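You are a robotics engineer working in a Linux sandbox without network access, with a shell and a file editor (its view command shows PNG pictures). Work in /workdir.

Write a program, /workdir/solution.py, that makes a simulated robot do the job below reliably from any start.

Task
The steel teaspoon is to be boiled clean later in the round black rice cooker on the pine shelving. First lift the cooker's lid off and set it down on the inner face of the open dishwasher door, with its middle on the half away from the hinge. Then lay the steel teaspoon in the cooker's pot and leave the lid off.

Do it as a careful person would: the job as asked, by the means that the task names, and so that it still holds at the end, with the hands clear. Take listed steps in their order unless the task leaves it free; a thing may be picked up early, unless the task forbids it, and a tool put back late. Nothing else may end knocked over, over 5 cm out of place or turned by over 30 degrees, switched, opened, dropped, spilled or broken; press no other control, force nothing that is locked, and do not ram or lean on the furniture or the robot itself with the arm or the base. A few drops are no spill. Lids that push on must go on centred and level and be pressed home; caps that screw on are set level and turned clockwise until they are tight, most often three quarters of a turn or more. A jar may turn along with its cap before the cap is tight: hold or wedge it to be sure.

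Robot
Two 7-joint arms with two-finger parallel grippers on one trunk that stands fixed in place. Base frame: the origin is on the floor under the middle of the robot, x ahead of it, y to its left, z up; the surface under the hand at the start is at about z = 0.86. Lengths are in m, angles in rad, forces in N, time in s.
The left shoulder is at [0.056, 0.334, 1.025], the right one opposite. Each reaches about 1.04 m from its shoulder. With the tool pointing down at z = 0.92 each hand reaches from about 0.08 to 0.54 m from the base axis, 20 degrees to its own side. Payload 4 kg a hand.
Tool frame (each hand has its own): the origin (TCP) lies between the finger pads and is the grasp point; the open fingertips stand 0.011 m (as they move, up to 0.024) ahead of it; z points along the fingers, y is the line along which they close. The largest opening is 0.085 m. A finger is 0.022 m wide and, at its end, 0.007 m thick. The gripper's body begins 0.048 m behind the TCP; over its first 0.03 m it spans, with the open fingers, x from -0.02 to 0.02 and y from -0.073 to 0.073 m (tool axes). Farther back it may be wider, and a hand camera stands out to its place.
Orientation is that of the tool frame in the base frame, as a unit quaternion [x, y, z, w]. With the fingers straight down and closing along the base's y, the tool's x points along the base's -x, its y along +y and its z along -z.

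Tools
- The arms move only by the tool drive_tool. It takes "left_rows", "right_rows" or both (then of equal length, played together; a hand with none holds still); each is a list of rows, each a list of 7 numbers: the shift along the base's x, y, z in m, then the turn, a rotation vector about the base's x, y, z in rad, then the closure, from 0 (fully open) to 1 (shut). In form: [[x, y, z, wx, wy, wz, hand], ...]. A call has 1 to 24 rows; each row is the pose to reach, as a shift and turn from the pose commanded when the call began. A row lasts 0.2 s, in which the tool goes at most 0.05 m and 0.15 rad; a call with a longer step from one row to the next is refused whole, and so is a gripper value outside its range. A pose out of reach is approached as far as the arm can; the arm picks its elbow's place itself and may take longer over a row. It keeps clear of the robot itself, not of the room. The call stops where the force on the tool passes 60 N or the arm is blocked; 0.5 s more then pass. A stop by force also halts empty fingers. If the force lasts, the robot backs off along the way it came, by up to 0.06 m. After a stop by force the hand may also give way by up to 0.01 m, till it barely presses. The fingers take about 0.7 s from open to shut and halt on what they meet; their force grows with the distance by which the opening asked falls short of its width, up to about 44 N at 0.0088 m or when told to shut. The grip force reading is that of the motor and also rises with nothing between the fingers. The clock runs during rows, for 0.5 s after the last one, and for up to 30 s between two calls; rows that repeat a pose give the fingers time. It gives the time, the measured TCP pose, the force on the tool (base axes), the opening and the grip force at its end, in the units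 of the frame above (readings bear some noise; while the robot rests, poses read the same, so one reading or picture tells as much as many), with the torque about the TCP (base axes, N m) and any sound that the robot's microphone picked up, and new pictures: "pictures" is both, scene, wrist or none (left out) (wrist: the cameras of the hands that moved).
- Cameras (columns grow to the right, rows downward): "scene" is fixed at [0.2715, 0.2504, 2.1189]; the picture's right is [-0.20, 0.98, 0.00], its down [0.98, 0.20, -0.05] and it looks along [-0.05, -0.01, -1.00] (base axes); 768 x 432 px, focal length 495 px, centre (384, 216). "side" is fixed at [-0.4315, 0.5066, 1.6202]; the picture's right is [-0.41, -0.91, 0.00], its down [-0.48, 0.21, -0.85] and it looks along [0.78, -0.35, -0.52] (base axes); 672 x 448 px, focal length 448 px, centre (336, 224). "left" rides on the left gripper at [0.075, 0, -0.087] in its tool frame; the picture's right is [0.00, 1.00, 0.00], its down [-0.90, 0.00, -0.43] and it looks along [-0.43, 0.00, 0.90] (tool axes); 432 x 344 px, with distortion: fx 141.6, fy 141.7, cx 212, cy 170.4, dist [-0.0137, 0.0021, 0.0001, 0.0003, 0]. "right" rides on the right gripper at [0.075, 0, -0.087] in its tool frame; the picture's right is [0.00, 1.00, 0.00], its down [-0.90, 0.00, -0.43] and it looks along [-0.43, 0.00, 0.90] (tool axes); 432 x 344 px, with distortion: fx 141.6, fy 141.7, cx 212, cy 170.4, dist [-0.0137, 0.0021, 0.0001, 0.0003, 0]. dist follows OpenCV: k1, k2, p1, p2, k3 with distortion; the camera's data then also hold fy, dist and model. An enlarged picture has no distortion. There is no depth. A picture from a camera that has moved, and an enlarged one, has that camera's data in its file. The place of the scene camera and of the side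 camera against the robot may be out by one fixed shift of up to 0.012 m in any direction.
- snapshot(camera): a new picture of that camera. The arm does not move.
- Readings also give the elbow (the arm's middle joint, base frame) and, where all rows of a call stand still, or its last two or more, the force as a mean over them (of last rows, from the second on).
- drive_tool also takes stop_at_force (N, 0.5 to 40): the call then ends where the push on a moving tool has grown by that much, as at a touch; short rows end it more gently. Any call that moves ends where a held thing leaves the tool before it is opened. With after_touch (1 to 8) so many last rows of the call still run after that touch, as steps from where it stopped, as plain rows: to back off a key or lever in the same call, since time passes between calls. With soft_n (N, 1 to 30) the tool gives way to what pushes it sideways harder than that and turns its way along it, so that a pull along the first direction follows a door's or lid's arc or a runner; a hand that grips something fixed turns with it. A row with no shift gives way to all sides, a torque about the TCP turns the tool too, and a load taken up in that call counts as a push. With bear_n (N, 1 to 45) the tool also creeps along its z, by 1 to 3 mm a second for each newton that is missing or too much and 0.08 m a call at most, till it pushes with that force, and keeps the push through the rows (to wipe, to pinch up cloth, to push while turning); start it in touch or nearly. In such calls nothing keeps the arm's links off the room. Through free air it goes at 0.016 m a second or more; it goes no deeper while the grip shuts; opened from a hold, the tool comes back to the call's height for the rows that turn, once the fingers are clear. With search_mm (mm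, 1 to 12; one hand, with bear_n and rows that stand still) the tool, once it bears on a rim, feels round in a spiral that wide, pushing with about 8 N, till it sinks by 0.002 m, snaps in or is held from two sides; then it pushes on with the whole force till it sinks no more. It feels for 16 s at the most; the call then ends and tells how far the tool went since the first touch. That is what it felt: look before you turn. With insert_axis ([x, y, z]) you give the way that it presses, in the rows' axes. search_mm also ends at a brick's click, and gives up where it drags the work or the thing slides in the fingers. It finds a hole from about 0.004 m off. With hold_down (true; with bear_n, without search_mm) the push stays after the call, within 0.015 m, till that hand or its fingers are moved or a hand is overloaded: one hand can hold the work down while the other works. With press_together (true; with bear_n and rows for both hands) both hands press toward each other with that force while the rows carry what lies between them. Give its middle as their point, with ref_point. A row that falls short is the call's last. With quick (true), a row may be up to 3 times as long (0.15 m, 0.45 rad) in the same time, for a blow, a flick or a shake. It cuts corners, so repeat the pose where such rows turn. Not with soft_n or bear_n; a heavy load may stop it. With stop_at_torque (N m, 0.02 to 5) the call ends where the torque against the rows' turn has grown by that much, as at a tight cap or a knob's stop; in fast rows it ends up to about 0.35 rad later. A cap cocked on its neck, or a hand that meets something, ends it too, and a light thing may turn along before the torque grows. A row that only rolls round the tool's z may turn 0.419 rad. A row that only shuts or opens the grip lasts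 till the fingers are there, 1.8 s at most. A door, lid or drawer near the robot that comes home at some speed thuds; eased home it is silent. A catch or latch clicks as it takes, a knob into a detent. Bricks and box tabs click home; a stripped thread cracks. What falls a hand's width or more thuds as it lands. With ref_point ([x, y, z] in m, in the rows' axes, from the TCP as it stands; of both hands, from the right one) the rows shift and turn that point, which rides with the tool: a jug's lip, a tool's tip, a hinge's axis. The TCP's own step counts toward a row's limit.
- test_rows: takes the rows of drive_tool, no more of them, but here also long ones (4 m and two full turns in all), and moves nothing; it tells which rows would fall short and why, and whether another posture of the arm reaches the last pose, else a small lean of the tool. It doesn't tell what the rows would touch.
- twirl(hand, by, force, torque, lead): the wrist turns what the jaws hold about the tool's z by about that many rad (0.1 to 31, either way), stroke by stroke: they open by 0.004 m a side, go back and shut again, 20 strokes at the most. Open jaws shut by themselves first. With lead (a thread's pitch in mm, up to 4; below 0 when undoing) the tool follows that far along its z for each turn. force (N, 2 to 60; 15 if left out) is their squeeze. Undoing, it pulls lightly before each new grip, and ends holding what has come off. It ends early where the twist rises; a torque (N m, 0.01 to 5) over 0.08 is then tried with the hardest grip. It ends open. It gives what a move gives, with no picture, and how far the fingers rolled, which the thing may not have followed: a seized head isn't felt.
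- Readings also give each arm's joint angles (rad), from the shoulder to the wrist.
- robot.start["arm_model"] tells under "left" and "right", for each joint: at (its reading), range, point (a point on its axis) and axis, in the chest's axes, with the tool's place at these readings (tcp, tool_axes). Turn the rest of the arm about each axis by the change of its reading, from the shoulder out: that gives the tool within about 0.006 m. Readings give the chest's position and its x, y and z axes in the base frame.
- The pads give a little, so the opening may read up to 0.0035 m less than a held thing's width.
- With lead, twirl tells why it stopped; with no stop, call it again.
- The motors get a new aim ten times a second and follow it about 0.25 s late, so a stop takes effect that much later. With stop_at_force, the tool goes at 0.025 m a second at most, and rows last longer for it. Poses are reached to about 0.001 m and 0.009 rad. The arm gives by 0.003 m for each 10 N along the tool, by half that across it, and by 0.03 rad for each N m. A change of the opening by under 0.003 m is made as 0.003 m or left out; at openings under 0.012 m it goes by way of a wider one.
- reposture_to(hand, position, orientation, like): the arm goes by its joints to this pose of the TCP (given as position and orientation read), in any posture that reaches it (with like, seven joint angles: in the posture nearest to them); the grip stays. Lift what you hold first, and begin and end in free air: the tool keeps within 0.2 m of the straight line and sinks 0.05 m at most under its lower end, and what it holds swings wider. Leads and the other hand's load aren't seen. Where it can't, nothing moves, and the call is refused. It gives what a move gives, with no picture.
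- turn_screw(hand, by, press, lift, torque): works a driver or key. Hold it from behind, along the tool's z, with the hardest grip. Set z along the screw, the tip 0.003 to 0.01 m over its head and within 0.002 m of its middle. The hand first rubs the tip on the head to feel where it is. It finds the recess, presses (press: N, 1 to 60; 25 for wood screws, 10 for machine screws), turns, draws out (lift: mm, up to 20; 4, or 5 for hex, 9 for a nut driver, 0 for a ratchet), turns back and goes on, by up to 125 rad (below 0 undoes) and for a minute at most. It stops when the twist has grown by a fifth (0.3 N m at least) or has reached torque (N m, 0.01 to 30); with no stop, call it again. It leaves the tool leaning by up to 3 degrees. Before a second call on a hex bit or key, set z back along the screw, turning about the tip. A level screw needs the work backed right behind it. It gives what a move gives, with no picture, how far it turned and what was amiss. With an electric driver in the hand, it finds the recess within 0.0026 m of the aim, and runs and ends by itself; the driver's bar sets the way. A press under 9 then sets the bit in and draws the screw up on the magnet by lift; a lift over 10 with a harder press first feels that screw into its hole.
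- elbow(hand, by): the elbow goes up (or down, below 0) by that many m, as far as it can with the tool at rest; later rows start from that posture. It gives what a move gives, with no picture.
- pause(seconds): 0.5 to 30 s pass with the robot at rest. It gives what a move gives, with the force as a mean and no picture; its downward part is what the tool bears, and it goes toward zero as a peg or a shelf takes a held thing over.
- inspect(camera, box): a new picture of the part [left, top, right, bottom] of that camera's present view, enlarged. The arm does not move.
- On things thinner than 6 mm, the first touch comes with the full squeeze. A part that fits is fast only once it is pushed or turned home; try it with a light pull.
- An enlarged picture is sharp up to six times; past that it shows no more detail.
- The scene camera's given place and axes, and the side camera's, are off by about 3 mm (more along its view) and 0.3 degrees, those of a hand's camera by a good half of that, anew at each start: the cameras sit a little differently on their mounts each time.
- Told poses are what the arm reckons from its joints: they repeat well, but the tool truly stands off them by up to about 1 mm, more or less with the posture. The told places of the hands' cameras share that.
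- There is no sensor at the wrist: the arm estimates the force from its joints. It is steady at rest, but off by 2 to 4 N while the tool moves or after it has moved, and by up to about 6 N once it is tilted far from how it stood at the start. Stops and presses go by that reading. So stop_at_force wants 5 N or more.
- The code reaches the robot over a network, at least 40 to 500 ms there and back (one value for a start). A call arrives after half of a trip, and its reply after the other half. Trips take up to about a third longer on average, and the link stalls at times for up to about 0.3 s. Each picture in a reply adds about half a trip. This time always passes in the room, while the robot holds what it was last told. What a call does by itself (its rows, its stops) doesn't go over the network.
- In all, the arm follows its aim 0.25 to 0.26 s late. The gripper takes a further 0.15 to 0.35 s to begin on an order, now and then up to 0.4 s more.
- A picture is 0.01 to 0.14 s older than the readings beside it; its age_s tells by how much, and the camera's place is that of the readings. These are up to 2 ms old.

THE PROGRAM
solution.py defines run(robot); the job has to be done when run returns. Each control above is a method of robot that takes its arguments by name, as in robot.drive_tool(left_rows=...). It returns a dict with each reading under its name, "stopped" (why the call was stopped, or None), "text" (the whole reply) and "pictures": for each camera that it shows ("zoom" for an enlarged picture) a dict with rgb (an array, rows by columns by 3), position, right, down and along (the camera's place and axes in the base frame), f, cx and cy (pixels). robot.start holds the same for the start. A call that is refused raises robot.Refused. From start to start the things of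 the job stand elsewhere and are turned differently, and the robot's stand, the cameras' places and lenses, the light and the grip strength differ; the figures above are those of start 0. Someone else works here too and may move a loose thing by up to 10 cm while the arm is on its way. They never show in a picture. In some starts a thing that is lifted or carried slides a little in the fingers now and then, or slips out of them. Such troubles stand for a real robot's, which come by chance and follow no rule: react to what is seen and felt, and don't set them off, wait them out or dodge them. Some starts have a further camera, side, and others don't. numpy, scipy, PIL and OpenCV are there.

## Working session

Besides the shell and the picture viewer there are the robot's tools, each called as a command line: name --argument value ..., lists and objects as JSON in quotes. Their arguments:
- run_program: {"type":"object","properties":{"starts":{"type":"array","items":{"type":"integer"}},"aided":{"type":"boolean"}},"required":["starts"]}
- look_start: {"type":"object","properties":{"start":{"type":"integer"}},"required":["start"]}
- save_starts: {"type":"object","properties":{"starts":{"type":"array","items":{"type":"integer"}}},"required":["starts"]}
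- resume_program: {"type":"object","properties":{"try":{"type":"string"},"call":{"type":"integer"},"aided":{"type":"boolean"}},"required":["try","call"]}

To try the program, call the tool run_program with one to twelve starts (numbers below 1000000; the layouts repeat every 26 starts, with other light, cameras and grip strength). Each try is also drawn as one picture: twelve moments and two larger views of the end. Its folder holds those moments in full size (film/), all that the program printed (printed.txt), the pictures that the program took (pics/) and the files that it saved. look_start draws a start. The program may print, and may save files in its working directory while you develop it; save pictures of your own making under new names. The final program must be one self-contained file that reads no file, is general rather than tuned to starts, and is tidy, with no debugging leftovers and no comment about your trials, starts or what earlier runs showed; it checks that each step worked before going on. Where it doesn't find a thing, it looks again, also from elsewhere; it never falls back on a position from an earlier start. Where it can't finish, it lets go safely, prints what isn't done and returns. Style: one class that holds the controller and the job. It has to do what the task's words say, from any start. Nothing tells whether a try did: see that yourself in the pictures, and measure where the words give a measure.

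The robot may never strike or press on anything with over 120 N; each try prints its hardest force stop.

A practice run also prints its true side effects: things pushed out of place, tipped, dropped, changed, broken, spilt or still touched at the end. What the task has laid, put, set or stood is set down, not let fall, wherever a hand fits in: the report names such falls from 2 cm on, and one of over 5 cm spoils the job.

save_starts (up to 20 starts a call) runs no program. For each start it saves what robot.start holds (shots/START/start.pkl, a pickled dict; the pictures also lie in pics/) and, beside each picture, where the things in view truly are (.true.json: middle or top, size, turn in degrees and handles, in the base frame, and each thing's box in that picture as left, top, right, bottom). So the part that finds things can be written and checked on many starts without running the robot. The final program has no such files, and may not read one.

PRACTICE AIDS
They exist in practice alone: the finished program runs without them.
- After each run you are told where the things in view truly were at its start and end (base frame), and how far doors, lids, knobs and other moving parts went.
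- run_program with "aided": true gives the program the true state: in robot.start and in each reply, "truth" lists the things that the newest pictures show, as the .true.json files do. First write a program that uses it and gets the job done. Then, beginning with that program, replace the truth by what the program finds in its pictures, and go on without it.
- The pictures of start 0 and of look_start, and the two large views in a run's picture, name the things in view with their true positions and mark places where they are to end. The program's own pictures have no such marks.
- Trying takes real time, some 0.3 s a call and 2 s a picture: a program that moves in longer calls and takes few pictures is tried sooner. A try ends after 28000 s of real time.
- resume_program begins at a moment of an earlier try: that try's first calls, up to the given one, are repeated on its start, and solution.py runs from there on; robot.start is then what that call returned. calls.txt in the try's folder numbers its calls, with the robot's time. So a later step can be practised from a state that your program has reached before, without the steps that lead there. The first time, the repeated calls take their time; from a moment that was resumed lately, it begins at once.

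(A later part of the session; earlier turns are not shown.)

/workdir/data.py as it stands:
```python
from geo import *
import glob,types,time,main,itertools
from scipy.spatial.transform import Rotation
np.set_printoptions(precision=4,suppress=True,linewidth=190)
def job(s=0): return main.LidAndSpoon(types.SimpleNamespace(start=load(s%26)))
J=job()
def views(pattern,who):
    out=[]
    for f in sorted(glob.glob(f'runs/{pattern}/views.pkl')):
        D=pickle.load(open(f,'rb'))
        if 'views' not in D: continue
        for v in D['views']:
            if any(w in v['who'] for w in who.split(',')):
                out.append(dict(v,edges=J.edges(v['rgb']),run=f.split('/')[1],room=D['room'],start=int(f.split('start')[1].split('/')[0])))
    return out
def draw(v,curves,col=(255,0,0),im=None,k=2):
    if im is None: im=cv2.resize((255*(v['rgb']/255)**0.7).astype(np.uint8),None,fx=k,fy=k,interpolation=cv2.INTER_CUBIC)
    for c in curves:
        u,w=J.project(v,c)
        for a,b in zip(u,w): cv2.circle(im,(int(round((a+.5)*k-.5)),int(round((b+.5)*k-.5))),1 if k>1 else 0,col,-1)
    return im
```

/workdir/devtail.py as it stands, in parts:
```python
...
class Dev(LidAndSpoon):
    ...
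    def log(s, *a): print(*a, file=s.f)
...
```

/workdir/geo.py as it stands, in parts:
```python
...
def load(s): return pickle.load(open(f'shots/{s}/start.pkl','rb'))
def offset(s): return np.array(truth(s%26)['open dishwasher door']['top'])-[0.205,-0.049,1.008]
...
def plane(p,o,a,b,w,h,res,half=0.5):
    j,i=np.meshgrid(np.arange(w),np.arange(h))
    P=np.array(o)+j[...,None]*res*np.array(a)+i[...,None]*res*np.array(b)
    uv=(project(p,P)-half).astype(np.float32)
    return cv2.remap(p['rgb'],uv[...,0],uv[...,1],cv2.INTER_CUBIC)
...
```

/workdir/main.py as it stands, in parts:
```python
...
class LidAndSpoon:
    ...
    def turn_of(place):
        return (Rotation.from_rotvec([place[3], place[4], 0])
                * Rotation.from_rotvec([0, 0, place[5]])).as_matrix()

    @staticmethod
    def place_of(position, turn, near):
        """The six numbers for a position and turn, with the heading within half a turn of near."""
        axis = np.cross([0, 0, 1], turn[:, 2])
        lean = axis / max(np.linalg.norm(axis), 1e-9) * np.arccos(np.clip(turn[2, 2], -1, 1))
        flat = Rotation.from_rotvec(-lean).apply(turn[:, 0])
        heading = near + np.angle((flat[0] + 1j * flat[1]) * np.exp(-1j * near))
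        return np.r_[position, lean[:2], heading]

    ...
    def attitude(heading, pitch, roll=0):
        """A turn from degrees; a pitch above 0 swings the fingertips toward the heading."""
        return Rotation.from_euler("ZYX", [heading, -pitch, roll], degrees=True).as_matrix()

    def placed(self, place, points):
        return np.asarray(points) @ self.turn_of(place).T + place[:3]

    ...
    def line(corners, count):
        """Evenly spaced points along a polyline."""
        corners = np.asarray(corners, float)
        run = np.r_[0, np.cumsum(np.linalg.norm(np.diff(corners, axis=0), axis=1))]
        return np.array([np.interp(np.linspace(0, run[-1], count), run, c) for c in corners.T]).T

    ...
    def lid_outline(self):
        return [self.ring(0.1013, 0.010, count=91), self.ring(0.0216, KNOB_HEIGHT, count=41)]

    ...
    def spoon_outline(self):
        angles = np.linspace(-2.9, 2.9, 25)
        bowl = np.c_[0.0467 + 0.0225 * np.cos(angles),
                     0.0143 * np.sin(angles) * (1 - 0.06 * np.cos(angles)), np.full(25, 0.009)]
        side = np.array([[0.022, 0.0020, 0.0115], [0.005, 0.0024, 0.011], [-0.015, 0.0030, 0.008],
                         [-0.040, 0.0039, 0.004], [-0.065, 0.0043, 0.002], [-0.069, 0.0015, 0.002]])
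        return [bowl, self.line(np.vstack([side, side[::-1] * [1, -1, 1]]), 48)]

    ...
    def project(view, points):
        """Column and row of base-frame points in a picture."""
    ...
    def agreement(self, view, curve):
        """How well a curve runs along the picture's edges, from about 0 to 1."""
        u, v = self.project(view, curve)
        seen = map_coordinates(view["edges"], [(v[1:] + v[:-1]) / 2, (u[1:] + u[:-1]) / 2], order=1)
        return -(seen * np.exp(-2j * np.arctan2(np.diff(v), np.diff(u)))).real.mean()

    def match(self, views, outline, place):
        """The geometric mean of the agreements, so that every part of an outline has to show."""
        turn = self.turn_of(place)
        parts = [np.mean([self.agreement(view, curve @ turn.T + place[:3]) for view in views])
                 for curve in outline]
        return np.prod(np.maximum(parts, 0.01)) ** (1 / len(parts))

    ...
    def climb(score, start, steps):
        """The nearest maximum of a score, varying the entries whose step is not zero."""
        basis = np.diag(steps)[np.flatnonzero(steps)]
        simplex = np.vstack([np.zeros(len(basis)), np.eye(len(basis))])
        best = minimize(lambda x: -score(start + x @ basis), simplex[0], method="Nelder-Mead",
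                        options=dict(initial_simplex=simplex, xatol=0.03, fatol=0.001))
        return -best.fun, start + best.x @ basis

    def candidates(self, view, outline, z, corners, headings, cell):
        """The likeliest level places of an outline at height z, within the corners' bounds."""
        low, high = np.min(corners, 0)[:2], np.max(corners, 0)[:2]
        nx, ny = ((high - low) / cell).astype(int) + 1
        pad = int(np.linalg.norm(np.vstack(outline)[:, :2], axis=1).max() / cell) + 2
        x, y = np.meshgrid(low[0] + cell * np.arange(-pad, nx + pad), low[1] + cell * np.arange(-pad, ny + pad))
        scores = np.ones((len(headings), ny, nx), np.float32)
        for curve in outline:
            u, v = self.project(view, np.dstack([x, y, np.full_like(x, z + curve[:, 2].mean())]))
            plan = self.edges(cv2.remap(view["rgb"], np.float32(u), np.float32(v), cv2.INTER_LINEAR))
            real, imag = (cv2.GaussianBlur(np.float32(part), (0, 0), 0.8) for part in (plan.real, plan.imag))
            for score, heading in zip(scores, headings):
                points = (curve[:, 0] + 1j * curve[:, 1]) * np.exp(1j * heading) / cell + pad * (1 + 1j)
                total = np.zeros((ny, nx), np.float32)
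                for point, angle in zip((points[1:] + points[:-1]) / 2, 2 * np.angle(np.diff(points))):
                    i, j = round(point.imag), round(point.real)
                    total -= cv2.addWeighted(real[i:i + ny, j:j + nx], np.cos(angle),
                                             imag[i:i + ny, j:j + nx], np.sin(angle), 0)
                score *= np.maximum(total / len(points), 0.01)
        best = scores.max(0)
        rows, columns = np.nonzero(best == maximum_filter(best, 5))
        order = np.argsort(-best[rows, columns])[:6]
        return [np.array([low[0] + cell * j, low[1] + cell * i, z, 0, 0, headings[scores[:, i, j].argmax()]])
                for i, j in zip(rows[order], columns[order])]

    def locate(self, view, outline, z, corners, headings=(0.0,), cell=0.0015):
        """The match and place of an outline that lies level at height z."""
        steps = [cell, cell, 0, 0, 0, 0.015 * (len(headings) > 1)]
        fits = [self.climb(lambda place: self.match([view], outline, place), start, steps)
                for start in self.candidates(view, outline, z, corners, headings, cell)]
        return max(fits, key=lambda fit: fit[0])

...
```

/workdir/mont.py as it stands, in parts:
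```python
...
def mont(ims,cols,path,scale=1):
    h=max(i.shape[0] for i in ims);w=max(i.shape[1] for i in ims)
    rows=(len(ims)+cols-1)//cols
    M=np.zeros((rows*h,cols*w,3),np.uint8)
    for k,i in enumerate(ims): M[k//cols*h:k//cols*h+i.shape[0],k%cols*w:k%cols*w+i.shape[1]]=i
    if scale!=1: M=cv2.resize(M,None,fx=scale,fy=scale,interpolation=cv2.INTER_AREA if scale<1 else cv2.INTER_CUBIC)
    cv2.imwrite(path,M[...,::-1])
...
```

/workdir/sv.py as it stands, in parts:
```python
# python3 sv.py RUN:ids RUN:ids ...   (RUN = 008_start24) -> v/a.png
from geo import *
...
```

```bash
cd /workdir
cat > t5.py <<'E'
from data import *
E=[]
for f in sorted(glob.glob('runs/0[01][089]_*/views.pkl')):
    D=pickle.load(open(f,'rb'));s=int(f.split('start')[1].split('/')[0]);o=offset(s)[:2]+[0.281,-0.049]
    E.append(np.r_[(D['room'][:2]-o)*1000,np.degrees(D['room'][5]),(J.placed(D['room'],[0,0.625,0])[:2]-o-[0,0.625])*1000])
E=np.array(E);print('room err mean',E.mean(0).round(2),'sd',E.std(0).round(2),'min',E.min(0).round(1),'max',E.max(0).round(1))
V=views('0[01][089]_*','find_spoon')
ys=np.arange(0.61,0.64,0.0005);out=[]
for v in V:
    o=np.r_[offset(v['start'])[:2]+[0.281,-0.049],0]
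    a=[J.agreement(v,J.line([[-0.08,y,1.078],[0.1,y,1.078]],60)+o) for y in ys]
    b=[J.agreement(v,J.placed(v['room'],J.line([[-0.08,y,1.078],[0.1,y,1.078]],60))) for y in ys]
    out.append((ys[np.argmax(a)],ys[np.argmax(b)],max(a)))
print(np.array(out).T.round(4))
print('lid far: both parts / rim / knob')
for v in views('0[01][089]_*','find_disc'):
    T=v['truth']['rice cooker lid'];c=np.r_[T['centre'][:2],T['centre'][2]-0.032,0,0,0]
    if v['id']>6: continue
    if v['id']==6: c=np.r_[v['truth']['cooker']['top'][:2],0.978,0,0,0]
    f,p=J.locate(v,J.lid_outline(),c[2],[c-0.1,c+0.1])
    print(v['run'][4:] if v['id']==3 else ' |',round(f,2),((p-c)[:2]*1000).round().astype(int),*[round(J.agreement(v,J.placed(p,o)),2) for o in J.lid_outline()],end='\n' if v['id']==6 else '')
E
python3 t5.py
```

```text
room err mean [-1.73  0.81 -0.06 -1.07  0.8 ] sd [1.11 2.17 0.25 2.97 2.17] min [-3.4 -5.4 -0.6 -5.5 -5.4] max [0.8 5.2 0.3 7.4 5.2]
[[0.6125 0.614  0.6145 0.613  0.6135 0.614  0.6135 0.612  0.614  0.612  0.612  0.612  0.6125 0.612  0.6125 0.6135 0.613  0.613  0.613  0.6145 0.615  0.614  0.614  0.6155 0.614  0.6145
  0.6145 0.6125 0.6125 0.613  0.6135 0.6135 0.6135 0.614  0.612  0.6135 0.6145 0.6145 0.615  0.615  0.6125 0.613  0.613  0.6115 0.6115 0.6115 0.611 ]
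 [0.614  0.613  0.613  0.615  0.6125 0.6125 0.6125 0.617  0.614  0.6115 0.6115 0.612  0.612  0.612  0.612  0.611  0.612  0.612  0.612  0.614  0.614  0.61   0.61   0.6105 0.6105 0.614
  0.614  0.611  0.611  0.612  0.612  0.612  0.612  0.6135 0.612  0.612  0.614  0.6135 0.6145 0.6145 0.6115 0.6115 0.6115 0.614  0.614  0.614  0.614 ]
 [0.8625 0.8491 0.7899 0.8314 0.7825 0.8488 0.8008 0.7548 0.8259 0.7443 0.7543 0.7553 0.7385 0.7429 0.7387 0.7314 0.8695 0.8802 0.8589 0.8243 0.8037 0.9133 0.9213 0.8936 0.8572 0.8527
  0.8469 0.91   0.8866 0.9407 0.9319 0.9007 0.858  0.8143 0.7365 0.7607 0.8737 0.8491 0.9114 0.9876 0.8759 0.8897 0.8946 0.9926 1.0185 0.9626 0.9564]]
lid far: both parts / rim / knob
start0 0.37 [-1 -2] 0.49 0.28 | 0.35 [ 0 -2] 0.33 0.37 | 0.15 [-18 -13] 0.23 0.1
start1 0.38 [0 1] 0.46 0.32 | 0.31 [1 0] 0.2 0.49 | 0.15 [-5  3] 0.31 0.08
start13 0.21 [ 4 -2] 0.19 0.24 | 0.37 [-2 -2] 0.31 0.44 | 0.15 [-17 -13] 0.15 0.14
start24 0.26 [-3  1] 0.37 0.19 | 0.28 [-2  1] 0.24 0.33 | 0.2 [-4  1] 0.37 0.11
start14 0.31 [1 0] 0.3 0.31 | 0.32 [-3 -4] 0.35 0.29 | 0.14 [10  2] 0.14 0.14
start15 0.4 [-3  1] 0.51 0.32 | 0.38 [-1 -1] 0.35 0.43 | 0.14 [-19 -11] 0.18 0.11
start18 0.29 [-2 -1] 0.38 0.22 | 0.32 [-2 -2] 0.24 0.44 | 0.16 [-28 -14] 0.14 0.18
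start19 0.37 [-3  2] 0.44 0.31 | 0.26 [-1  0] 0.16 0.41 | 0.14 [  7 -11] 0.14 0.13
start2 0.33 [0 0] 0.3 0.35 | 0.31 [ 2 -1] 0.23 0.43 | 0.13 [  6 -17] 0.16 0.11
start21 0.37 [-3 -1] 0.51 0.27 | 0.36 [-2 -1] 0.32 0.41 | 0.15 [-3 -3] 0.32 0.07
start23 0.34 [4 3] 0.35 0.33 | 0.32 [1 0] 0.27 0.36 | 0.14 [ 9 14] 0.22 0.09
start3 0.33 [-3  2] 0.37 0.29 | 0.35 [0 2] 0.26 0.46 | 0.16 [ 4 -9] 0.16 0.15
start4 0.24 [-1  2] 0.19 0.29 | 0.3 [1 3] 0.2 0.45 | 0.18 [-27   2] 0.18 0.18
start5 0.28 [-4  1] 0.39 0.2 | 0.28 [-4  2] 0.39 0.19start6 0.35 [0 1] 0.45 0.27 | 0.32 [ 1 -1] 0.24 0.43 | 0.11 [ 11 -14] 0.09 0.14
start7 0.34 [0 0] 0.41 0.28 | 0.31 [-1  0] 0.23 0.4 | 0.14 [-24 -13] 0.18 0.12
start10 0.3 [0 0] 0.42 0.21 | 0.35 [-1 -2] 0.44 0.28 | 0.12 [ 21 -27] 0.14 0.11
start15 0.39 [-3  0] 0.49 0.31 | 0.37 [-1 -2] 0.3 0.45 | 0.13 [-20 -11] 0.17 0.1
start18 0.3 [-2  0] 0.33 0.26 | 0.33 [-2 -3] 0.29 0.37 | 0.13 [-10  -5] 0.26 0.07
start24 0.31 [1 2] 0.23 0.41 | 0.3 [-2  0] 0.28 0.32 | 0.2 [-4  1] 0.35 0.11
start6 0.35 [1 2] 0.37 0.33 | 0.33 [ 1 -1] 0.26 0.41 | 0.13 [10  3] 0.13 0.13
start7 0.32 [0 0] 0.41 0.24 | 0.33 [-1 -1] 0.25 0.44 | 0.14 [10  5] 0.15 0.14
start8 0.38 [-4 -1] 0.54 0.27 | 0.36 [-2  0] 0.31 0.4 | 0.16 [-8 -5] 0.35 0.07
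start9 0.46 [-3 -3] 0.5 0.43 | 0.27 [-4 -3] 0.34 0.21 | 0.13 [19  7] 0.15 0.11
```

```bash
cd /workdir && nproc && cat > t6.py <<'E'
from data import *
from scipy.ndimage import map_coordinates
from multiprocessing import Pool
O=J.spoon_outline()
def shine(v,p):
    tone=cv2.GaussianBlur(np.log(v['rgb'].mean(2).astype(np.float32)+20),(0,0),1.0)
    slope=np.hypot(*np.gradient(tone))
    b=O[0];m=b.mean(0)
    def mean(ks):
        u,w=J.project(v,J.placed(p,np.vstack([m+(b-m)*k for k in ks])))
        return map_coordinates(slope,[w,u],order=1,mode='nearest').mean()
    a,c=mean((0.3,0.5,0.7,0.9)),mean((1.35,1.5,1.65))
    return a/(a+c)
def work(v):
    T=v['truth']['teaspoon'];c=np.array(T['centre'])
    if 'find_spoon' in v['who']:
        z=1.078;corners=J.placed(v['room'],[[x,y,z] for x,y in itertools.product(*zip(*main.SILL_AREA))]);cell=0.0011
    else:
        z=0.915;m=np.r_[v['truth']['cooker']['top']];corners=[m-0.025,m+0.025];cell=0.0009
    there=abs(c[2]-z-0.007)<0.008
    R=[]
    for s in J.candidates(v,O,z,corners,np.radians(np.arange(0,360,2.5)),cell):
        f,p=J.climb(lambda p:J.match([v],O,p),s,[cell,cell,0,0,0,0.015])
        da=(np.degrees(p[5])-T['yaw']+180)%360-180
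        R.append((there and np.linalg.norm(p[:2]-c[:2])<0.012 and abs(da)<12,f,shine(v,p),np.linalg.norm(p[:2]-c[:2])*1000,da))
    g=[r for r in R if r[0]];b=[r for r in R if not r[0]]
    fm=lambda r:'%.2f %.2f %4.0f %4.0f'%r[1:]
    return f"{v['run'][:3]+v['run'][9:]:6}{v['id']:3} {'S' if z>1 else 'P'} true "+(fm(max(g,key=lambda r:r[1])) if g else 'MISSED'.ljust(19) if there else '-'.ljust(19))+' false '+(fm(max(b,key=lambda r:r[1]))+' / '+fm(max(b,key=lambda r:r[1]*r[2]**2)) if b else '')
if __name__=='__main__':
    V=views('0[01][089]_*','find_spoon')+[v for v in views('0[01][089]_*','find_pot<move_spoon') if v['id']>7 or v['run'][:3]=='008']
    cv2.setNumThreads(0)
    with Pool(4) as P: print('\n'.join(P.map(work,V)))
E
timeout 550 python3 t6.py
```

```text
2
0080    8 S true 0.44 0.76    2    0 false 0.18 0.49  141   84 / 0.18 0.49  141   84
0081    8 S true 0.55 0.76    1   -0 false 0.13 0.54  126  -68 / 0.11 0.65  115  117
0081   10 S true 0.58 0.77    1    0 false 0.16 0.47  205  -49 / 0.14 0.66  132  125
00813   8 S true 0.35 0.65    3   -4 false 0.18 0.50  146   57 / 0.18 0.50  146   57
00824   8 S true 0.24 0.86    1    2 false 0.15 0.55  162   61 / 0.15 0.55  162   61
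00824   9 S true MISSED              false 0.19 0.37  183 -101 / 0.18 0.64  168 -115
00824  12 S true 0.26 0.86    3    1 false 0.15 0.52  187   61 / 0.15 0.52  187   61
00914   8 S true 0.43 0.81    2    1 false 0.19 0.44   24   -7 / 0.15 0.67  187  106
00915   8 S true 0.39 0.90    1    1 false 0.16 0.52  190   71 / 0.16 0.52  190   71
00918   8 S true 0.54 0.67    3   -1 false 0.15 0.48  172   43 / 0.15 0.48  172   43
00918  11 S true 0.50 0.70    4   -3 false 0.15 0.48  173   39 / 0.15 0.52  159   38
00918  14 S true 0.38 0.69    5    1 false 0.16 0.53  173   38 / 0.16 0.53  173   38
00918  17 S true 0.57 0.71    3   -2 false 0.24 0.60   14  -11 / 0.24 0.60   14  -11
00918  20 S true 0.66 0.68    4   -1 false 0.15 0.49  176   28 / 0.11 0.67   52 -145
00918  23 S true 0.63 0.70    3   -2 false 0.18 0.49   89 -145 / 0.18 0.49   89 -145
00919   8 S true 0.32 0.78    2   -0 false 0.14 0.45  216  131 / 0.09 0.66  171  -39
0092    8 S true 0.43 0.84    2   -1 false 0.17 0.49  240    7 / 0.13 0.68  175 -169
00921   8 S true 0.53 0.67    3   -1 false 0.17 0.48  186   28 / 0.12 0.63   66 -145
00921  10 S true 0.52 0.76    3   -0 false 0.13 0.64  133 -145 / 0.13 0.64  133 -145
00923   8 S true 0.39 0.68    5    0 false 0.14 0.48  190   59 / 0.11 0.69   79 -112
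00923  10 S true 0.41 0.61    5   -0 false 0.17 0.72   74 -180 / 0.17 0.72   74 -180
0093    8 S true 0.43 0.76    2    1 false 0.18 0.57  215  136 / 0.18 0.57  215  136
0093   10 S true 0.31 0.72    1   -3 false 0.18 0.60  167  131 / 0.18 0.60  167  131
0094    8 S true 0.52 0.87    2    0 false 0.20 0.52  130  -99 / 0.19 0.57  144  -99
0095   10 S true 0.43 0.88    1   -0 false 0.17 0.55  123 -134 / 0.15 0.58  134 -137
0096    8 S true 0.49 0.73    0   -1 false 0.25 0.70   17   -5 / 0.25 0.70   17   -5
0096   11 S true 0.40 0.69    0    1 false 0.17 0.46   83 -102 / 0.10 0.69  114 -107
0097    8 S true 0.56 0.81    1    0 false 0.16 0.47  249   26 / 0.16 0.53  230   22
0097   12 S true -                   false 0.16 0.52  345   35 / 0.16 0.52  345   35
0097   13 S true -                   false 0.21 0.33  337 -128 / 0.19 0.68  338   37
0097   14 S true -                   false 0.31 0.54  301   38 / 0.24 0.64  333   42
01010   8 S true 0.44 0.79    1    1 false 0.16 0.52  122   57 / 0.16 0.52  122   57
01010  10 S true 0.47 0.89    1   -1 false 0.18 0.53   83 -137 / 0.18 0.53   83 -137
01015   8 S true 0.52 0.89    1   -1 false 0.16 0.52  189   71 / 0.15 0.53  172   72
01018   8 S true 0.56 0.68    3   -1 false 0.17 0.50  132   43 / 0.17 0.50  132   43
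01024   8 S true 0.29 0.86    5   -3 false 0.15 0.51  193   62 / 0.10 0.66  184 -112
0106    8 S true 0.52 0.73    0   -1 false 0.25 0.70   18   -5 / 0.25 0.70   18   -5
0106   12 S true -                   false 0.17 0.50  227 -180 / 0.16 0.51  224  180
0106   13 S true -                   false 0.17 0.70  223 -178 / 0.17 0.72  219   12
0106   14 S true -                   false 0.34 0.48  172 -178 / 0.19 0.72  230    2
0107    8 S true 0.58 0.81    1   -0 false 0.16 0.51  249   25 / 0.16 0.51  249   26
0108    8 S true 0.64 0.79    2   -0 false 0.17 0.48  169  -64 / 0.11 0.66  117  119
0108   10 S true 0.34 0.84    2    0 false 0.14 0.49  129  -70 / 0.09 0.70  153  119
0109    8 S true 0.39 0.62    7    5 false 0.18 0.51  129  130 / 0.10 0.67  126  -46
0109   10 S true 0.65 0.69    3    0 false 0.18 0.55   60  -41 / 0.18 0.55   60  -41
0109   13 S true 0.51 0.62    4    0 false 0.17 0.50  153  128 / 0.15 0.54   71  126
0109   16 S true 0.44 0.74    3    2 false 0.15 0.47  149  124 / 0.10 0.69   79  -46
```

```bash
cd /workdir
cat > t7.py <<'E'
from data import *
V=views('0[01][089]_*','find_spoon,spoon_from_close')
sel=[('008_start24',8),('008_start24',9),('008_start24',13),('009_start19',8),('009_start19',9),('009_start3',10),('010_start9',8),('009_start23',10),('008_start13',8),('008_start1',11),('010_start6',10),('009_start7',9)]
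ims=[];O=J.spoon_outline()
for r,i in sel:
    v=[v for v in V if v['run']==r and v['id']==i][0];T=v['truth']['teaspoon'];p=np.r_[T['centre'][:2],1.078,0,0,np.radians(T['yaw'])]
    f,p=J.locate(v,O,1.078,[p-0.006,p+0.006],p[5]+np.radians(np.arange(-4,5)),0.0006)
    R=J.turn_of(p);res=0.0002
    im=plane(v,J.placed(p,[-0.085,0.025,0.009]),R[:,0],-R[:,1],850,250,res)
    for c in O:
        P=J.placed(p,c);d=P-v['position'];Q=v['position']+d*((1.087-v['position'][2])/d[:,2:]);L=(Q-p[:3])@R
        for x,y,_ in L: cv2.circle(im,(int((x+0.085)/res),int((0.025-y)/res)),2,(255,0,0),-1)
    cv2.putText(im,f"{r[9:]}:{i} tilt {T['tilt']} "+' '.join('%.2f'%J.agreement(v,J.placed(p,c)) for c in O),(5,20),0,0.6,(255,0,0),2);ims.append(im)
mont(ims,2,'v/a.png',0.9)
E
python3 t7.py
```

```text
(no output)
```

View /workdir/v/a.png

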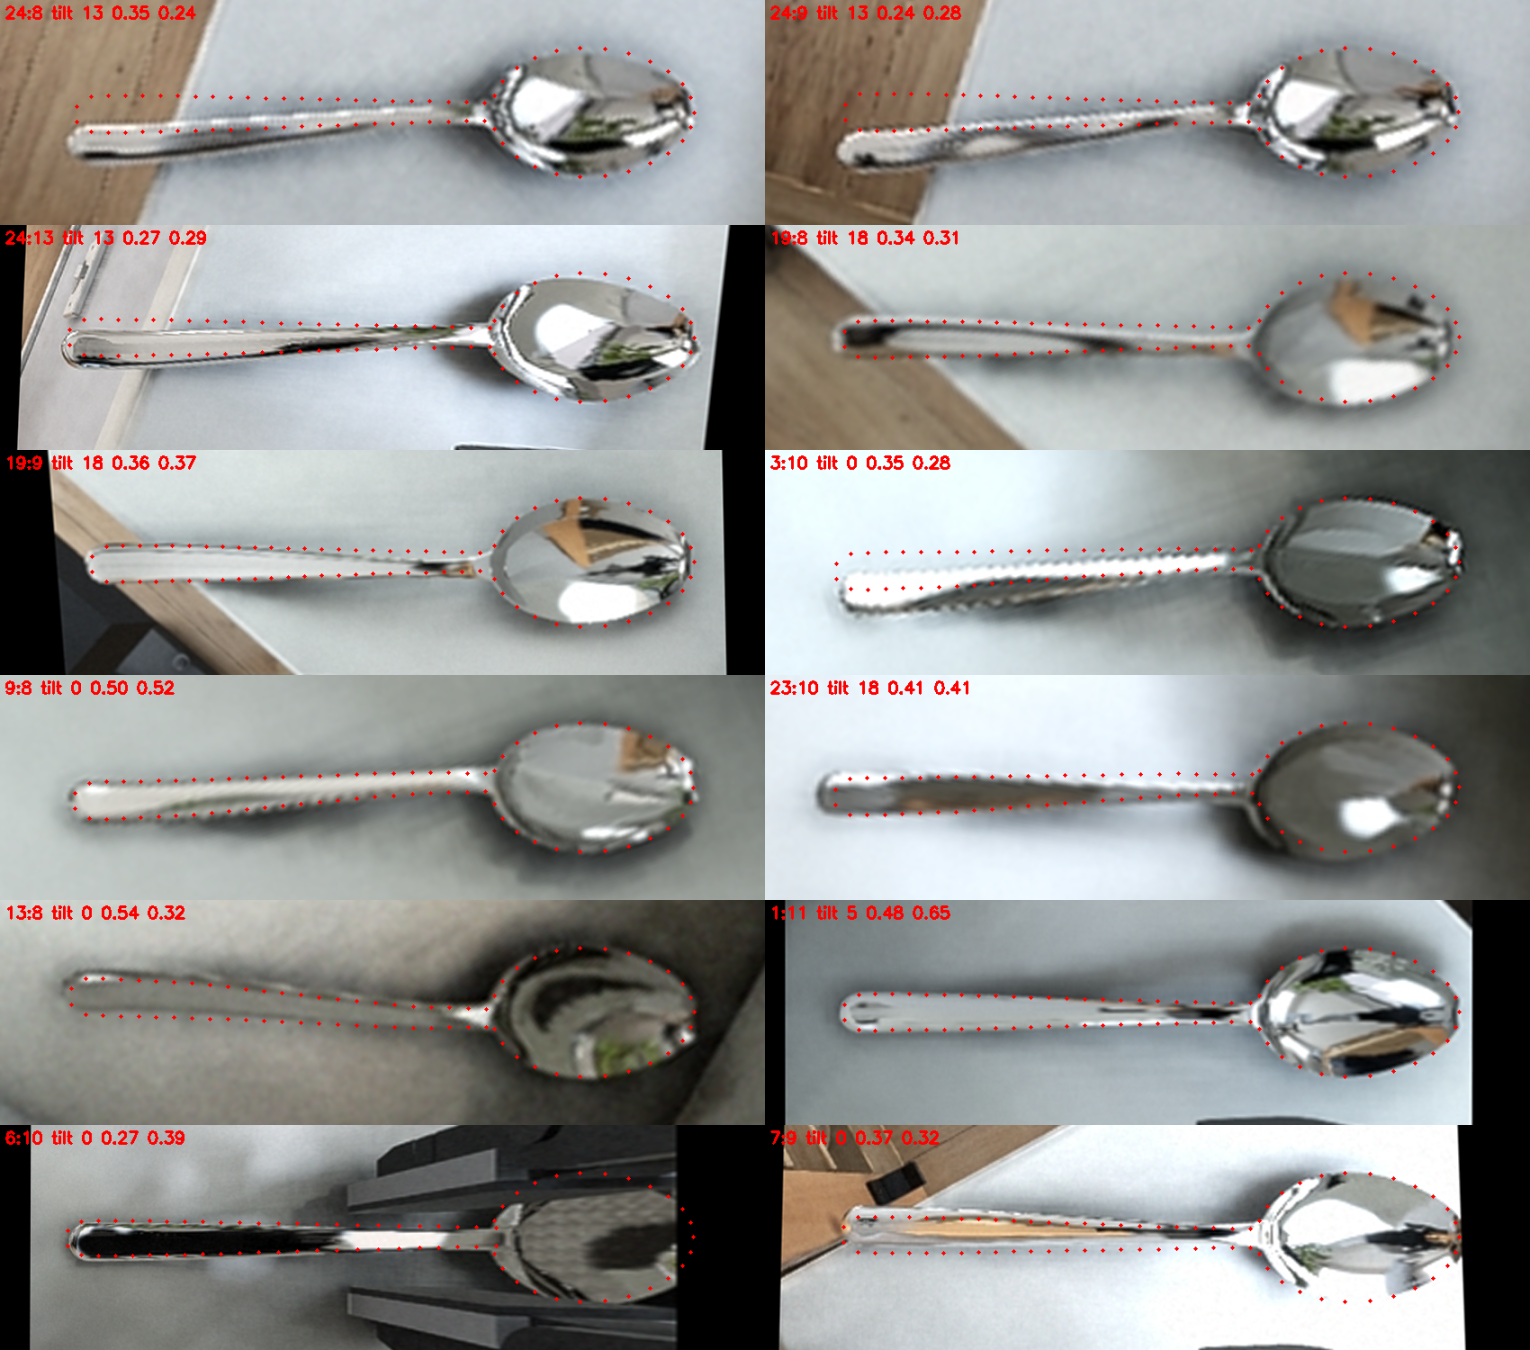

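```bash
cd /workdir && cat > t8.py <<'E'
from data import *
V=[v for v in views('0[01][089]_*','find_spoon,spoon_from_close') if v['truth']['teaspoon']['tilt']<=2 and abs(v['truth']['teaspoon']['centre'][2]-1.085)<0.003 and v['gap']>0.03]
def ol(x):
    a=np.linspace(-2.9,2.9,33)
    bowl=np.c_[x[0]+x[1]*np.cos(a),x[2]*np.sin(a)*(1-x[3]*np.cos(a)),x[4]+x[5]*np.cos(a)]
    side=np.array([[0.021,x[6],x[7]],[0.005,x[8],x[9]],[-0.02,x[10],x[11]],[-0.045,x[12],x[13]],[x[16]+0.004,x[14],x[15]],[x[16],0.0015,x[15]]])
    return [bowl,J.line(np.vstack([side,side[::-1]*[1,-1,1]]),48)]
x=np.array([0.047,0.023,0.0138,0.18,0.009,0,0.0022,0.0115,0.0024,0.011,0.0032,0.007,0.004,0.0035,0.0043,0.002,-0.070])
P=[];W=[]
for v in V:
    T=v['truth']['teaspoon'];p=np.r_[T['centre'][:2],1.078,0,0,np.radians(T['yaw'])]
    f,p=J.locate(v,ol(x),1.078,[p-0.003,p+0.003],p[5]+np.radians([-0.5,0,0.5]),0.0005)
    if f>0.33: W.append(v);P.append(p)
print(len(W))
for it in range(3):
    for part,idx in ((0,range(0,6)),(1,range(6,17))):
        st=np.zeros(17);st[list(idx)]=0.0004;st[3]*=100
        f,x=J.climb(lambda x:(lambda c:np.mean([J.agreement(v,J.placed(p,c)) for v,p in zip(W,P)]))(ol(x)[part]),x,st);print(round(f,3),end=' ')
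    O=ol(x);P=[J.climb(lambda p:J.match([v],O,p),p,[0.0005,0.0005,0,0,0,0.005])[1] for v,p in zip(W,P)]
    print(x)
E=np.array([np.r_[((p[:3]-v['truth']['teaspoon']['centre'])@J.turn_of(p))[:2]*1000,(np.degrees(p[5])-v['truth']['teaspoon']['yaw']+180)%360-180] for v,p in zip(W,P)]);print(E.mean(0),E.std(0))
E
timeout 550 python3 t8.py
```

```text
34
0.478 0.511 [ 0.0466  0.0225  0.014   0.1307  0.009   0.0001  0.0025  0.0114  0.0016  0.0117  0.0031  0.007   0.004   0.0033  0.0042  0.0025 -0.0697]
0.493 0.521 [ 0.0466  0.0225  0.0141  0.1293  0.009   0.0001  0.0025  0.0114  0.0016  0.0116  0.003   0.0072  0.004   0.0032  0.0041  0.0026 -0.0696]
0.495 0.523 [ 0.0466  0.0224  0.0141  0.1286  0.0089  0.0002  0.0025  0.0116  0.0016  0.0116  0.003   0.0073  0.004   0.0031  0.0041  0.0026 -0.0696]
[ 1.2411  0.0765 -0.0592] [1.3449 1.3808 0.6001]
```

```bash
cd /workdir && cat > t9.py <<'E'
from data import *
from scipy.ndimage import map_coordinates
from multiprocessing import Pool
import sys
def ol(g=0.0):
    a=np.linspace(-2.7,2.7,29)
    bowl=np.c_[0.0475+(0.0225+g)*np.cos(a),(0.0141+g)*np.sin(a)*(1-0.13*np.cos(a)),np.full(29,0.009)]
    side=np.array([[0.021,0.002,0.0116],[0.006,0.002,0.0116],[-0.019,0.003,0.0073],[-0.044,0.004,0.0031],[-0.066,0.0041,0.0026]])+[0,g,0]
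    return [bowl,J.line(np.vstack([side,[-0.0695-g,0,0.0026],side[::-1]*[1,-1,1]]),48)]
O=ol();IN=[np.vstack(p) for p in zip(ol(),ol(-0.0012))];OUT=[np.vstack(p) for p in zip(ol(0.003),ol(0.005),ol(0.007))]
def slope(rgb):
    tone=cv2.GaussianBlur(np.log(rgb.astype(np.float32)+20),(0,0),1.0)
    return np.abs(tone-cv2.GaussianBlur(tone,(0,0),1.5)).mean(2)
def stand(v,p):
    R=J.turn_of(p)
    def b(c): return map_coordinates(v['slope'],J.project(v,c@R.T+p[:3])[::-1],order=1,mode='nearest').mean()
    return np.prod([1/(1+b(o)/(b(i)+1e-9)) for i,o in zip(IN,OUT)])
def work(v):
    v['slope']=slope(v['rgb'])
    T=v['truth']['teaspoon'];c=np.array(T['centre']);tp=np.r_[c[:2],0,0,0,np.radians(T['yaw'])];H=np.radians(np.arange(0,360,2.5))
    if 'find_spoon' in v['who']:
        k='S';z=1.078;corners=J.placed(v['room'],[[x,y,z] for x,y in itertools.product(*zip(*main.SILL_AREA))]);cell=0.0011
    elif 'close' in v['who']:
        k='C';z=1.078;corners=[c-0.015,c+0.015];cell=0.0006;H=tp[5]+np.radians(np.arange(-12,12.1,1))
        if np.linalg.norm(v['tcp'][:2]-c[:2])>0.035: return None
    else:
        k='P';z=0.915;m=np.r_[v['truth']['cooker']['top']];corners=[m-0.025,m+0.025];cell=0.0009
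    there=abs(c[2]-z-0.007)<0.008
    R=[]
    for s in J.candidates(v,O,z,corners,H,cell):
        sc=lambda p:J.match([v],O,p)*stand(v,p)
        tw=[s+[0,0,0,0,0,a] for a in np.radians(np.arange(-8,8.1,1))]
        s=max((t+np.r_[J.placed(s,[0.04,0,0])-J.placed(t,[0.04,0,0]),0,0,0] for t in tw),key=sc)
        f,p=J.climb(sc,s,[cell,cell,0,0,0,0.015])
        e=((J.placed(p,[[0.008,0,0],[-0.028,0,0]])-J.placed(tp,[[0.008,0,0],[-0.028,0,0]]))@J.turn_of(tp))*1000
        R.append((there and abs(e[0,0])<25 and abs(e[:,1]).max()<12,f,stand(v,p),e[0,0],e[0,1],e[1,1]))
    g=[r for r in R if r[0]];b=[r for r in R if not r[0]]
    return (v['run'][:3]+v['run'][9:],v['id'],k,there,max(g,key=lambda r:r[1])[1:] if g else None,max(b,key=lambda r:r[1])[1:3] if b else (0,0))
if __name__=='__main__':
    V=[v for v in views('0[01][089]_*','find_spoon,find_pot,spoon_from_close') if 'find_disc' not in v['who']]
    cv2.setNumThreads(0)
    with Pool(2) as P: A=[a for a in P.map(work,V) if a]
    for k in 'SCP':
        B=[a for a in A if a[2]==k]
        print(k,'missed',[a[:2] for a in B if a[3] and a[4] is None])
        G=[a for a in B if a[4]];print(' true',len(G),[(a[0],a[1],round(float(a[4][0]),2)) for a in sorted(G,key=lambda a:a[4][0])[:7]],np.median([a[4][0] for a in G]))
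        print(' false',[(a[0],a[1],round(float(a[5][0]),2)) for a in sorted(B,key=lambda a:-a[5][0])[:7]])
        E=np.array([a[4][2:] for a in G]);print(' err',E.mean(0).round(1),E.std(0).round(1),abs(E).max(0).round(1))
E
timeout 570 python3 t9.py
```

```text
S missed [('00824', 8), ('00824', 9), ('00824', 12), ('01024', 8)]
 true 37 [('00918', 14, 0.15), ('0108', 10, 0.2), ('00923', 8, 0.21), ('00813', 8, 0.22), ('00919', 8, 0.22), ('0109', 13, 0.23), ('0109', 16, 0.24)] 0.316442102842567
 false [('0106', 14, 0.15), ('0097', 14, 0.12), ('0097', 13, 0.09), ('0096', 8, 0.09), ('0081', 10, 0.09), ('0081', 8, 0.09), ('00824', 9, 0.09)]
 err [0.2 0.6 0.9] [1.3 1.9 2.3] [4.2 4.  4.8]
C missed []
 true 64 [('00824', 14, 0.14), ('0094', 10, 0.14), ('0108', 12, 0.15), ('01015', 10, 0.16), ('0106', 10, 0.16), ('01010', 12, 0.16), ('01018', 10, 0.18)] 0.3312302245476263
 false [('0107', 10, 0.16), ('00915', 10, 0.15), ('01024', 10, 0.15), ('00919', 10, 0.14), ('00923', 12, 0.13), ('0093', 12, 0.13), ('00921', 12, 0.12)]
 err [-0.2  0.2  0.2] [1.6 1.1 1.2] [5.  2.6 2.5]
P missed []
 true 20 [('00923', 17, 0.15), ('0107', 15, 0.2), ('0096', 18, 0.2), ('00919', 15, 0.2), ('0093', 17, 0.22), ('01010', 17, 0.23), ('01018', 15, 0.25)] 0.34643058949204597
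 false [('00923', 7, 0.07), ('00921', 7, 0.03), ('0094', 7, 0.03), ('0095', 9, 0.03), ('00914', 7, 0.03), ('0093', 7, 0.03), ('0092', 7, 0.02)]
 err [ 0.1 -0.1  0.2] [2.2 1.1 1.1] [7.1 2.4 2.2]
```

```bash
cd /workdir && sed -i 's/order = np.argsort(-best\[rows, columns\])\[:6\]/order = np.argsort(-best[rows, columns])[:40]/' main.py && python3 - <<'E'
s=open('t9.py').read()
s=s.replace("""    for s in J.candidates(v,O,z,corners,H,cell):
        sc=lambda p:J.match([v],O,p)*stand(v,p)
""","""    sc=lambda p:J.match([v],O,p)**float(sys.argv[1])*stand(v,p)
    C=J.candidates(v,O,z,corners,H,cell)
    if v['start']==24 and k=='S': print([i for i,s in enumerate(C) if np.linalg.norm(s[:2]-c[:2])<0.012])
    for s in sorted(C,key=sc)[-5:]:
""").replace("if np.linalg.norm(v['tcp'][:2]-c[:2])>0.035:","if np.linalg.norm(v['tcp'][:2]-c[:2])>0.035 or v['gap']<0.03:")
open('t9.py','w').write(s)
E
timeout 570 python3 t9.py 0.5
```

```text
[11, 12]
[13, 18]
S missed [('00824', 9)]
 true 40 [('00918', 14, 0.28), ('0109', 13, 0.33), ('00813', 8, 0.34), ('0108', 10, 0.34), ('00923', 8, 0.35), ('00918', 8, 0.35), ('01024', 8, 0.36)] 0.43187364979209164
 false [('0106', 14, 0.28), ('0097', 14, 0.27), ('00918', 14, 0.27), ('00918', 8, 0.25), ('01018', 8, 0.25), ('0109', 16, 0.25), ('0096', 11, 0.24)]
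 err [0.2 0.7 1. ] [1.3 1.9 2.3] [4.2 4.  5. ]
C missed []
 true 32 [('0097', 9, 0.37), ('00918', 12, 0.41), ('0106', 9, 0.42), ('00918', 24, 0.42), ('00813', 9, 0.44), ('00824', 13, 0.46), ('00919', 9, 0.47)] 0.5172788486528315
 false [('01024', 9, 0.26), ('0080', 9, 0.0), ('0081', 11, 0.0), ('00813', 9, 0.0), ('00824', 13, 0.0), ('00914', 9, 0.0), ('00915', 9, 0.0)]
 err [0.1 0.1 0.3] [1.4 1.  1.1] [3.2 2.5 2.5]
P missed []
 true 20 [('00923', 17, 0.27), ('0107', 15, 0.33), ('0096', 18, 0.34), ('00919', 15, 0.34), ('0093', 17, 0.38), ('01010', 17, 0.38), ('01018', 15, 0.4)] 0.47612901176076805
 false [('00923', 7, 0.18), ('00921', 7, 0.1), ('00915', 7, 0.09), ('0095', 9, 0.09), ('00914', 7, 0.09), ('0093', 7, 0.09), ('0094', 7, 0.09)]
 err [ 0.3 -0.1  0.2] [2.2 1.1 1.1] [7.  2.4 2.2]
```

```bash
cd /workdir && python3 - <<'E'
s=open('t9.py').read()
a=s.index("    C=J.candidates");b=s.index("        f,p=J.climb(sc")
s=s[:a]+"""    mid=np.array([0.0475,0,0]);t0=time.time()
    if k=='S': corners=J.placed(v['room'],[[x,y,z] for x in (-0.18,0.13) for y in (0.6,0.82)])
    if k=='C': corners=[J.placed(tp,mid)-0.02,J.placed(tp,mid)+0.02]
    if k=='P': corners=[m-0.07,m+0.07]
    C=J.candidates(v,[O[0]-mid],z,corners,np.radians(np.arange(0,360,10)),cell)
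    rank=[i for i,s in enumerate(C) if np.linalg.norm(s[:2]-J.placed(tp,mid)[:2])<0.007]
    if there and rank[:1]!=[0]: print(v['run'],v['id'],k,rank)
    for s in C[:8]:
        tw=[s+[0,0,0,0,0,a+h] for a in np.radians(np.arange(-16,16.1,1)) for h in (0,np.pi)]
        s=max((np.r_[J.placed(t,-mid),t[3:]] for t in tw),key=sc)
"""+s[b:]
open('t9.py','w').write(s)
E
time timeout 570 python3 t9.py 1
```

```text
S missed [('00824', 8), ('00824', 12), ('01024', 8)]
 true 38 [('00824', 9, 0.06), ('00921', 8, 0.12), ('00918', 14, 0.14), ('0093', 8, 0.19), ('0108', 10, 0.19), ('00918', 11, 0.2), ('00923', 8, 0.21)] 0.3044951192670934
 false [('0093', 10, 0.15), ('0106', 14, 0.15), ('00918', 8, 0.12), ('01018', 8, 0.12), ('01024', 8, 0.12), ('0094', 8, 0.12), ('00824', 9, 0.12)]
 err [0.4 0.6 0.4] [2.7 2.2 3.2] [14.   5.1  9.7]
C missed []
 true 32 [('00918', 12, 0.2), ('0097', 9, 0.22), ('00918', 15, 0.24), ('00918', 24, 0.26), ('00918', 18, 0.26), ('0106', 9, 0.27), ('00824', 13, 0.27)] 0.341465682324915
 false [('00915', 9, 0.11), ('0096', 12, 0.1), ('00919', 9, 0.09), ('01024', 9, 0.09), ('0109', 14, 0.08), ('0093', 11, 0.08), ('00921', 11, 0.08)]
 err [-0.   0.1  0.2] [1.4 1.1 1.2] [3.5 2.5 2.8]
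P missed []
 true 20 [('00923', 17, 0.1), ('00919', 15, 0.15), ('0107', 15, 0.16), ('0092', 15, 0.16), ('0096', 18, 0.2), ('0093', 17, 0.22), ('01010', 17, 0.23)] 0.34639879083133013
 false [('0093', 7, 0.07), ('00921', 7, 0.07), ('0095', 9, 0.06), ('01010', 17, 0.06), ('0094', 7, 0.06), ('0093', 17, 0.06), ('0081', 7, 0.06)]
 err [ 0.4  0.2 -0.2] [3.6 1.3 1.2] [11.9  3.   2.1]
real	0m34.456s
user	0m59.421s
sys	0m0.888s
```

```bash
cd /workdir && python3 - <<'E'
s=open('t9.py').read()
s=s.replace("C[:8]","C[:3]").replace("[s+[0,0,0,0,0,a+h] for a in np.radians(np.arange(-16,16.1,1)) for h in (0,np.pi)]","[s+[0,0,0,0,0,a] for a in np.radians(np.arange(0,360,1))]")
s=s.replace("        f,p=J.climb(sc,s,[cell,cell,0,0,0,0.015])\n","""        f,p=J.climb(sc,s,[cell,cell,0,0,0,0.015])
        if len(sys.argv)>2:
            def rolled(p,r):
                R=J.turn_of(p)@J.attitude(0,0,r);return J.place_of(J.placed(p,[0,0,0.009])-R@[0,0,0.009],R,p[5])
            f,p=max([(f,p)]+[J.climb(sc,rolled(p,r),[cell,cell,0,0,0,0.015]) for r in (-15,15)],key=lambda a:a[0]);p=np.r_[J.placed(p,[0,0,0.007])-[0,0,0.007],0,0,p[5]]
        if v['start']==24 and k=='S': print(v['id'],round(f,2),p[:2]-c[:2],np.degrees(p[5])%360,[round(J.agreement(v,J.placed(p,o)),2) for o in O],round(stand(v,p),2))
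""")
open('t9.py','w').write(s)
E
timeout 570 python3 t9.py 1;timeout 570 python3 t9.py 1 roll | grep -v float64
```

```text
008_start24 12 S [25]
12 0.04 [-0.0409 -0.0478] 191.6283434567786 [np.float64(0.16), np.float64(0.13)] 0.26
12 0.07 [ 0.0751 -0.0508] 352.6152798560524 [np.float64(0.28), np.float64(0.12)] 0.36
12 0.09 [-0.104   0.1555] 192.7807044375362 [np.float64(0.17), np.float64(0.21)] 0.48
008_start24 13 C [2, 3, 8, 18, 24, 33]
009_start14 15 P [1, 2]
009_start18 11 S [1, 33]
009_start21 10 S [5]
009_start23 17 P []
009_start3 8 S [2, 8]
009_start3 10 S [1, 16]
010_start10 17 P [1, 2, 25]
010_start8 10 S [1]
008_start24 8 S [18]
8 0.03 [-0.0435 -0.0665] 168.32815532094568 [np.float64(0.08), np.float64(0.15)] 0.27
8 0.07 [ 0.0747 -0.0507] 352.6555116763753 [np.float64(0.23), np.float64(0.16)] 0.37
8 0.05 [-0.1193  0.1655] 207.98533097220331 [np.float64(0.19), np.float64(0.08)] 0.37
008_start24 9 S []
9 0.1 [-0.1022 -0.0479] 189.86695089233692 [np.float64(0.36), np.float64(0.23)] 0.35
9 0.1 [-0.1064 -0.0485] 189.83384421473716 [np.float64(0.37), np.float64(0.24)] 0.33
9 0.1 [ 0.1796 -0.0694] 163.8785270832495 [np.float64(0.39), np.float64(0.32)] 0.29
009_start18 14 S [1, 9]
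009_start19 8 S [1, 5]
009_start2 9 C [1, 4, 6, 13, 16, 18, 36, 37]
009_start6 11 S [3, 7]
010_start24 8 S [26]
8 0.12 [-0.0498 -0.0415] 183.4787178421279 [np.float64(0.24), np.float64(0.37)] 0.4
8 0.05 [-0.0849 -0.0326] 172.89576805805928 [np.float64(0.14), np.float64(0.16)] 0.33
8 0.05 [-0.0802 -0.0355] 175.74063559257877 [np.float64(0.16), np.float64(0.14)] 0.36
010_start24 15 P [1, 10, 37]
010_start6 8 S [1]
S missed [('00824', 8), ('00824', 9), ('00824', 12), ('00921', 10), ('0096', 11), ('01024', 8)]
 true 35 [('00918', 14, 0.14), ('0093', 8, 0.19), ('0108', 10, 0.19), ('00918', 11, 0.2), ('00923', 8, 0.21), ('00813', 8, 0.22), ('00919', 8, 0.22)] 0.31572506298058683
 false [('0097', 14, 0.15), ('01018', 8, 0.12), ('01024', 8, 0.12), ('0106', 8, 0.11), ('0096', 8, 0.11), ('00824', 9, 0.1), ('00824', 12, 0.09)]
 err [-0.1  0.6  0.9] [1.5 2.2 2.7] [4.4 5.1 8.1]
C missed []
 true 32 [('00918', 12, 0.2), ('0097', 9, 0.22), ('00918', 15, 0.24), ('00918', 24, 0.25), ('00918', 18, 0.26), ('0106', 9, 0.27), ('00824', 13, 0.27)] 0.3415265051496209
 false [('00919', 9, 0.09), ('00914', 9, 0.07), ('0107', 9, 0.06), ('0095', 11, 0.06), ('0097', 9, 0.05), ('0106', 9, 0.02), ('00813', 9, 0.02)]
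 err [-0.1  0.2  0.3] [1.3 1.1 1.2] [3.5 2.5 2.8]
P missed []
 true 20 [('00923', 17, 0.14), ('0096', 18, 0.14), ('00919', 15, 0.15), ('0107', 15, 0.16), ('0092', 15, 0.18), ('0093', 17, 0.22), ('01010', 17, 0.23)] 0.34639879083133013
 false [('0093', 7, 0.07), ('00921', 7, 0.07), ('0095', 9, 0.06), ('0094', 7, 0.06), ('0081', 7, 0.06), ('0095', 17, 0.06), ('00915', 13, 0.06)]
 err [0.8 0.  0.1] [3.5 1.3 1.3] [9.6 2.5 2.1]
S missed [('00824', 8), ('00824', 9), ('00824', 12), ('00921', 10), ('0096', 11), ('01024', 8)]
 true 35 [('00813', 8, 0.22), ('00923', 8, 0.22), ('00918', 11, 0.23), ('00914', 8, 0.24), ('0093', 8, 0.24), ('00918', 8, 0.25), ('0081', 8, 0.25)] 0.3261243966363379
 false [('0093', 8, 0.16), ('0097', 14, 0.15), ('01018', 8, 0.13), ('0092', 8, 0.13), ('00918', 11, 0.13), ('01024', 8, 0.12), ('0106', 8, 0.11)]
 err [-0.2  0.6  0.8] [1.2 2.1 2.6] [3.2 4.8 8.1]
C missed []
 true 32 [('0097', 9, 0.22), ('00918', 15, 0.24), ('0106', 9, 0.27), ('00914', 9, 0.3), ('00813', 9, 0.31), ('00918', 18, 0.31), ('01024', 9, 0.32)] 0.39946827239718213
 false [('00919', 9, 0.09), ('00914', 9, 0.08), ('0107', 9, 0.08), ('0095', 11, 0.06), ('0097', 9, 0.05), ('0106', 9, 0.02), ('00813', 9, 0.02)]
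 err [0.1 0.2 0.3] [1.2 1.  1. ] [3.  2.  2.2]
P missed []
 true 20 [('00923', 17, 0.14), ('0096', 18, 0.19), ('0092', 15, 0.19), ('0093', 17, 0.22), ('00919', 15, 0.24), ('01010', 17, 0.3), ('01018', 15, 0.33)] 0.36367695612693407
 false [('0093', 7, 0.08), ('0095', 9, 0.07), ('00921', 7, 0.07), ('00918', 7, 0.06), ('0094', 7, 0.06), ('00914', 7, 0.06), ('00824', 7, 0.06)]
 err [ 0.8 -0.1  0. ] [2.9 1.1 1.2] [8.8 2.3 2.1]
```

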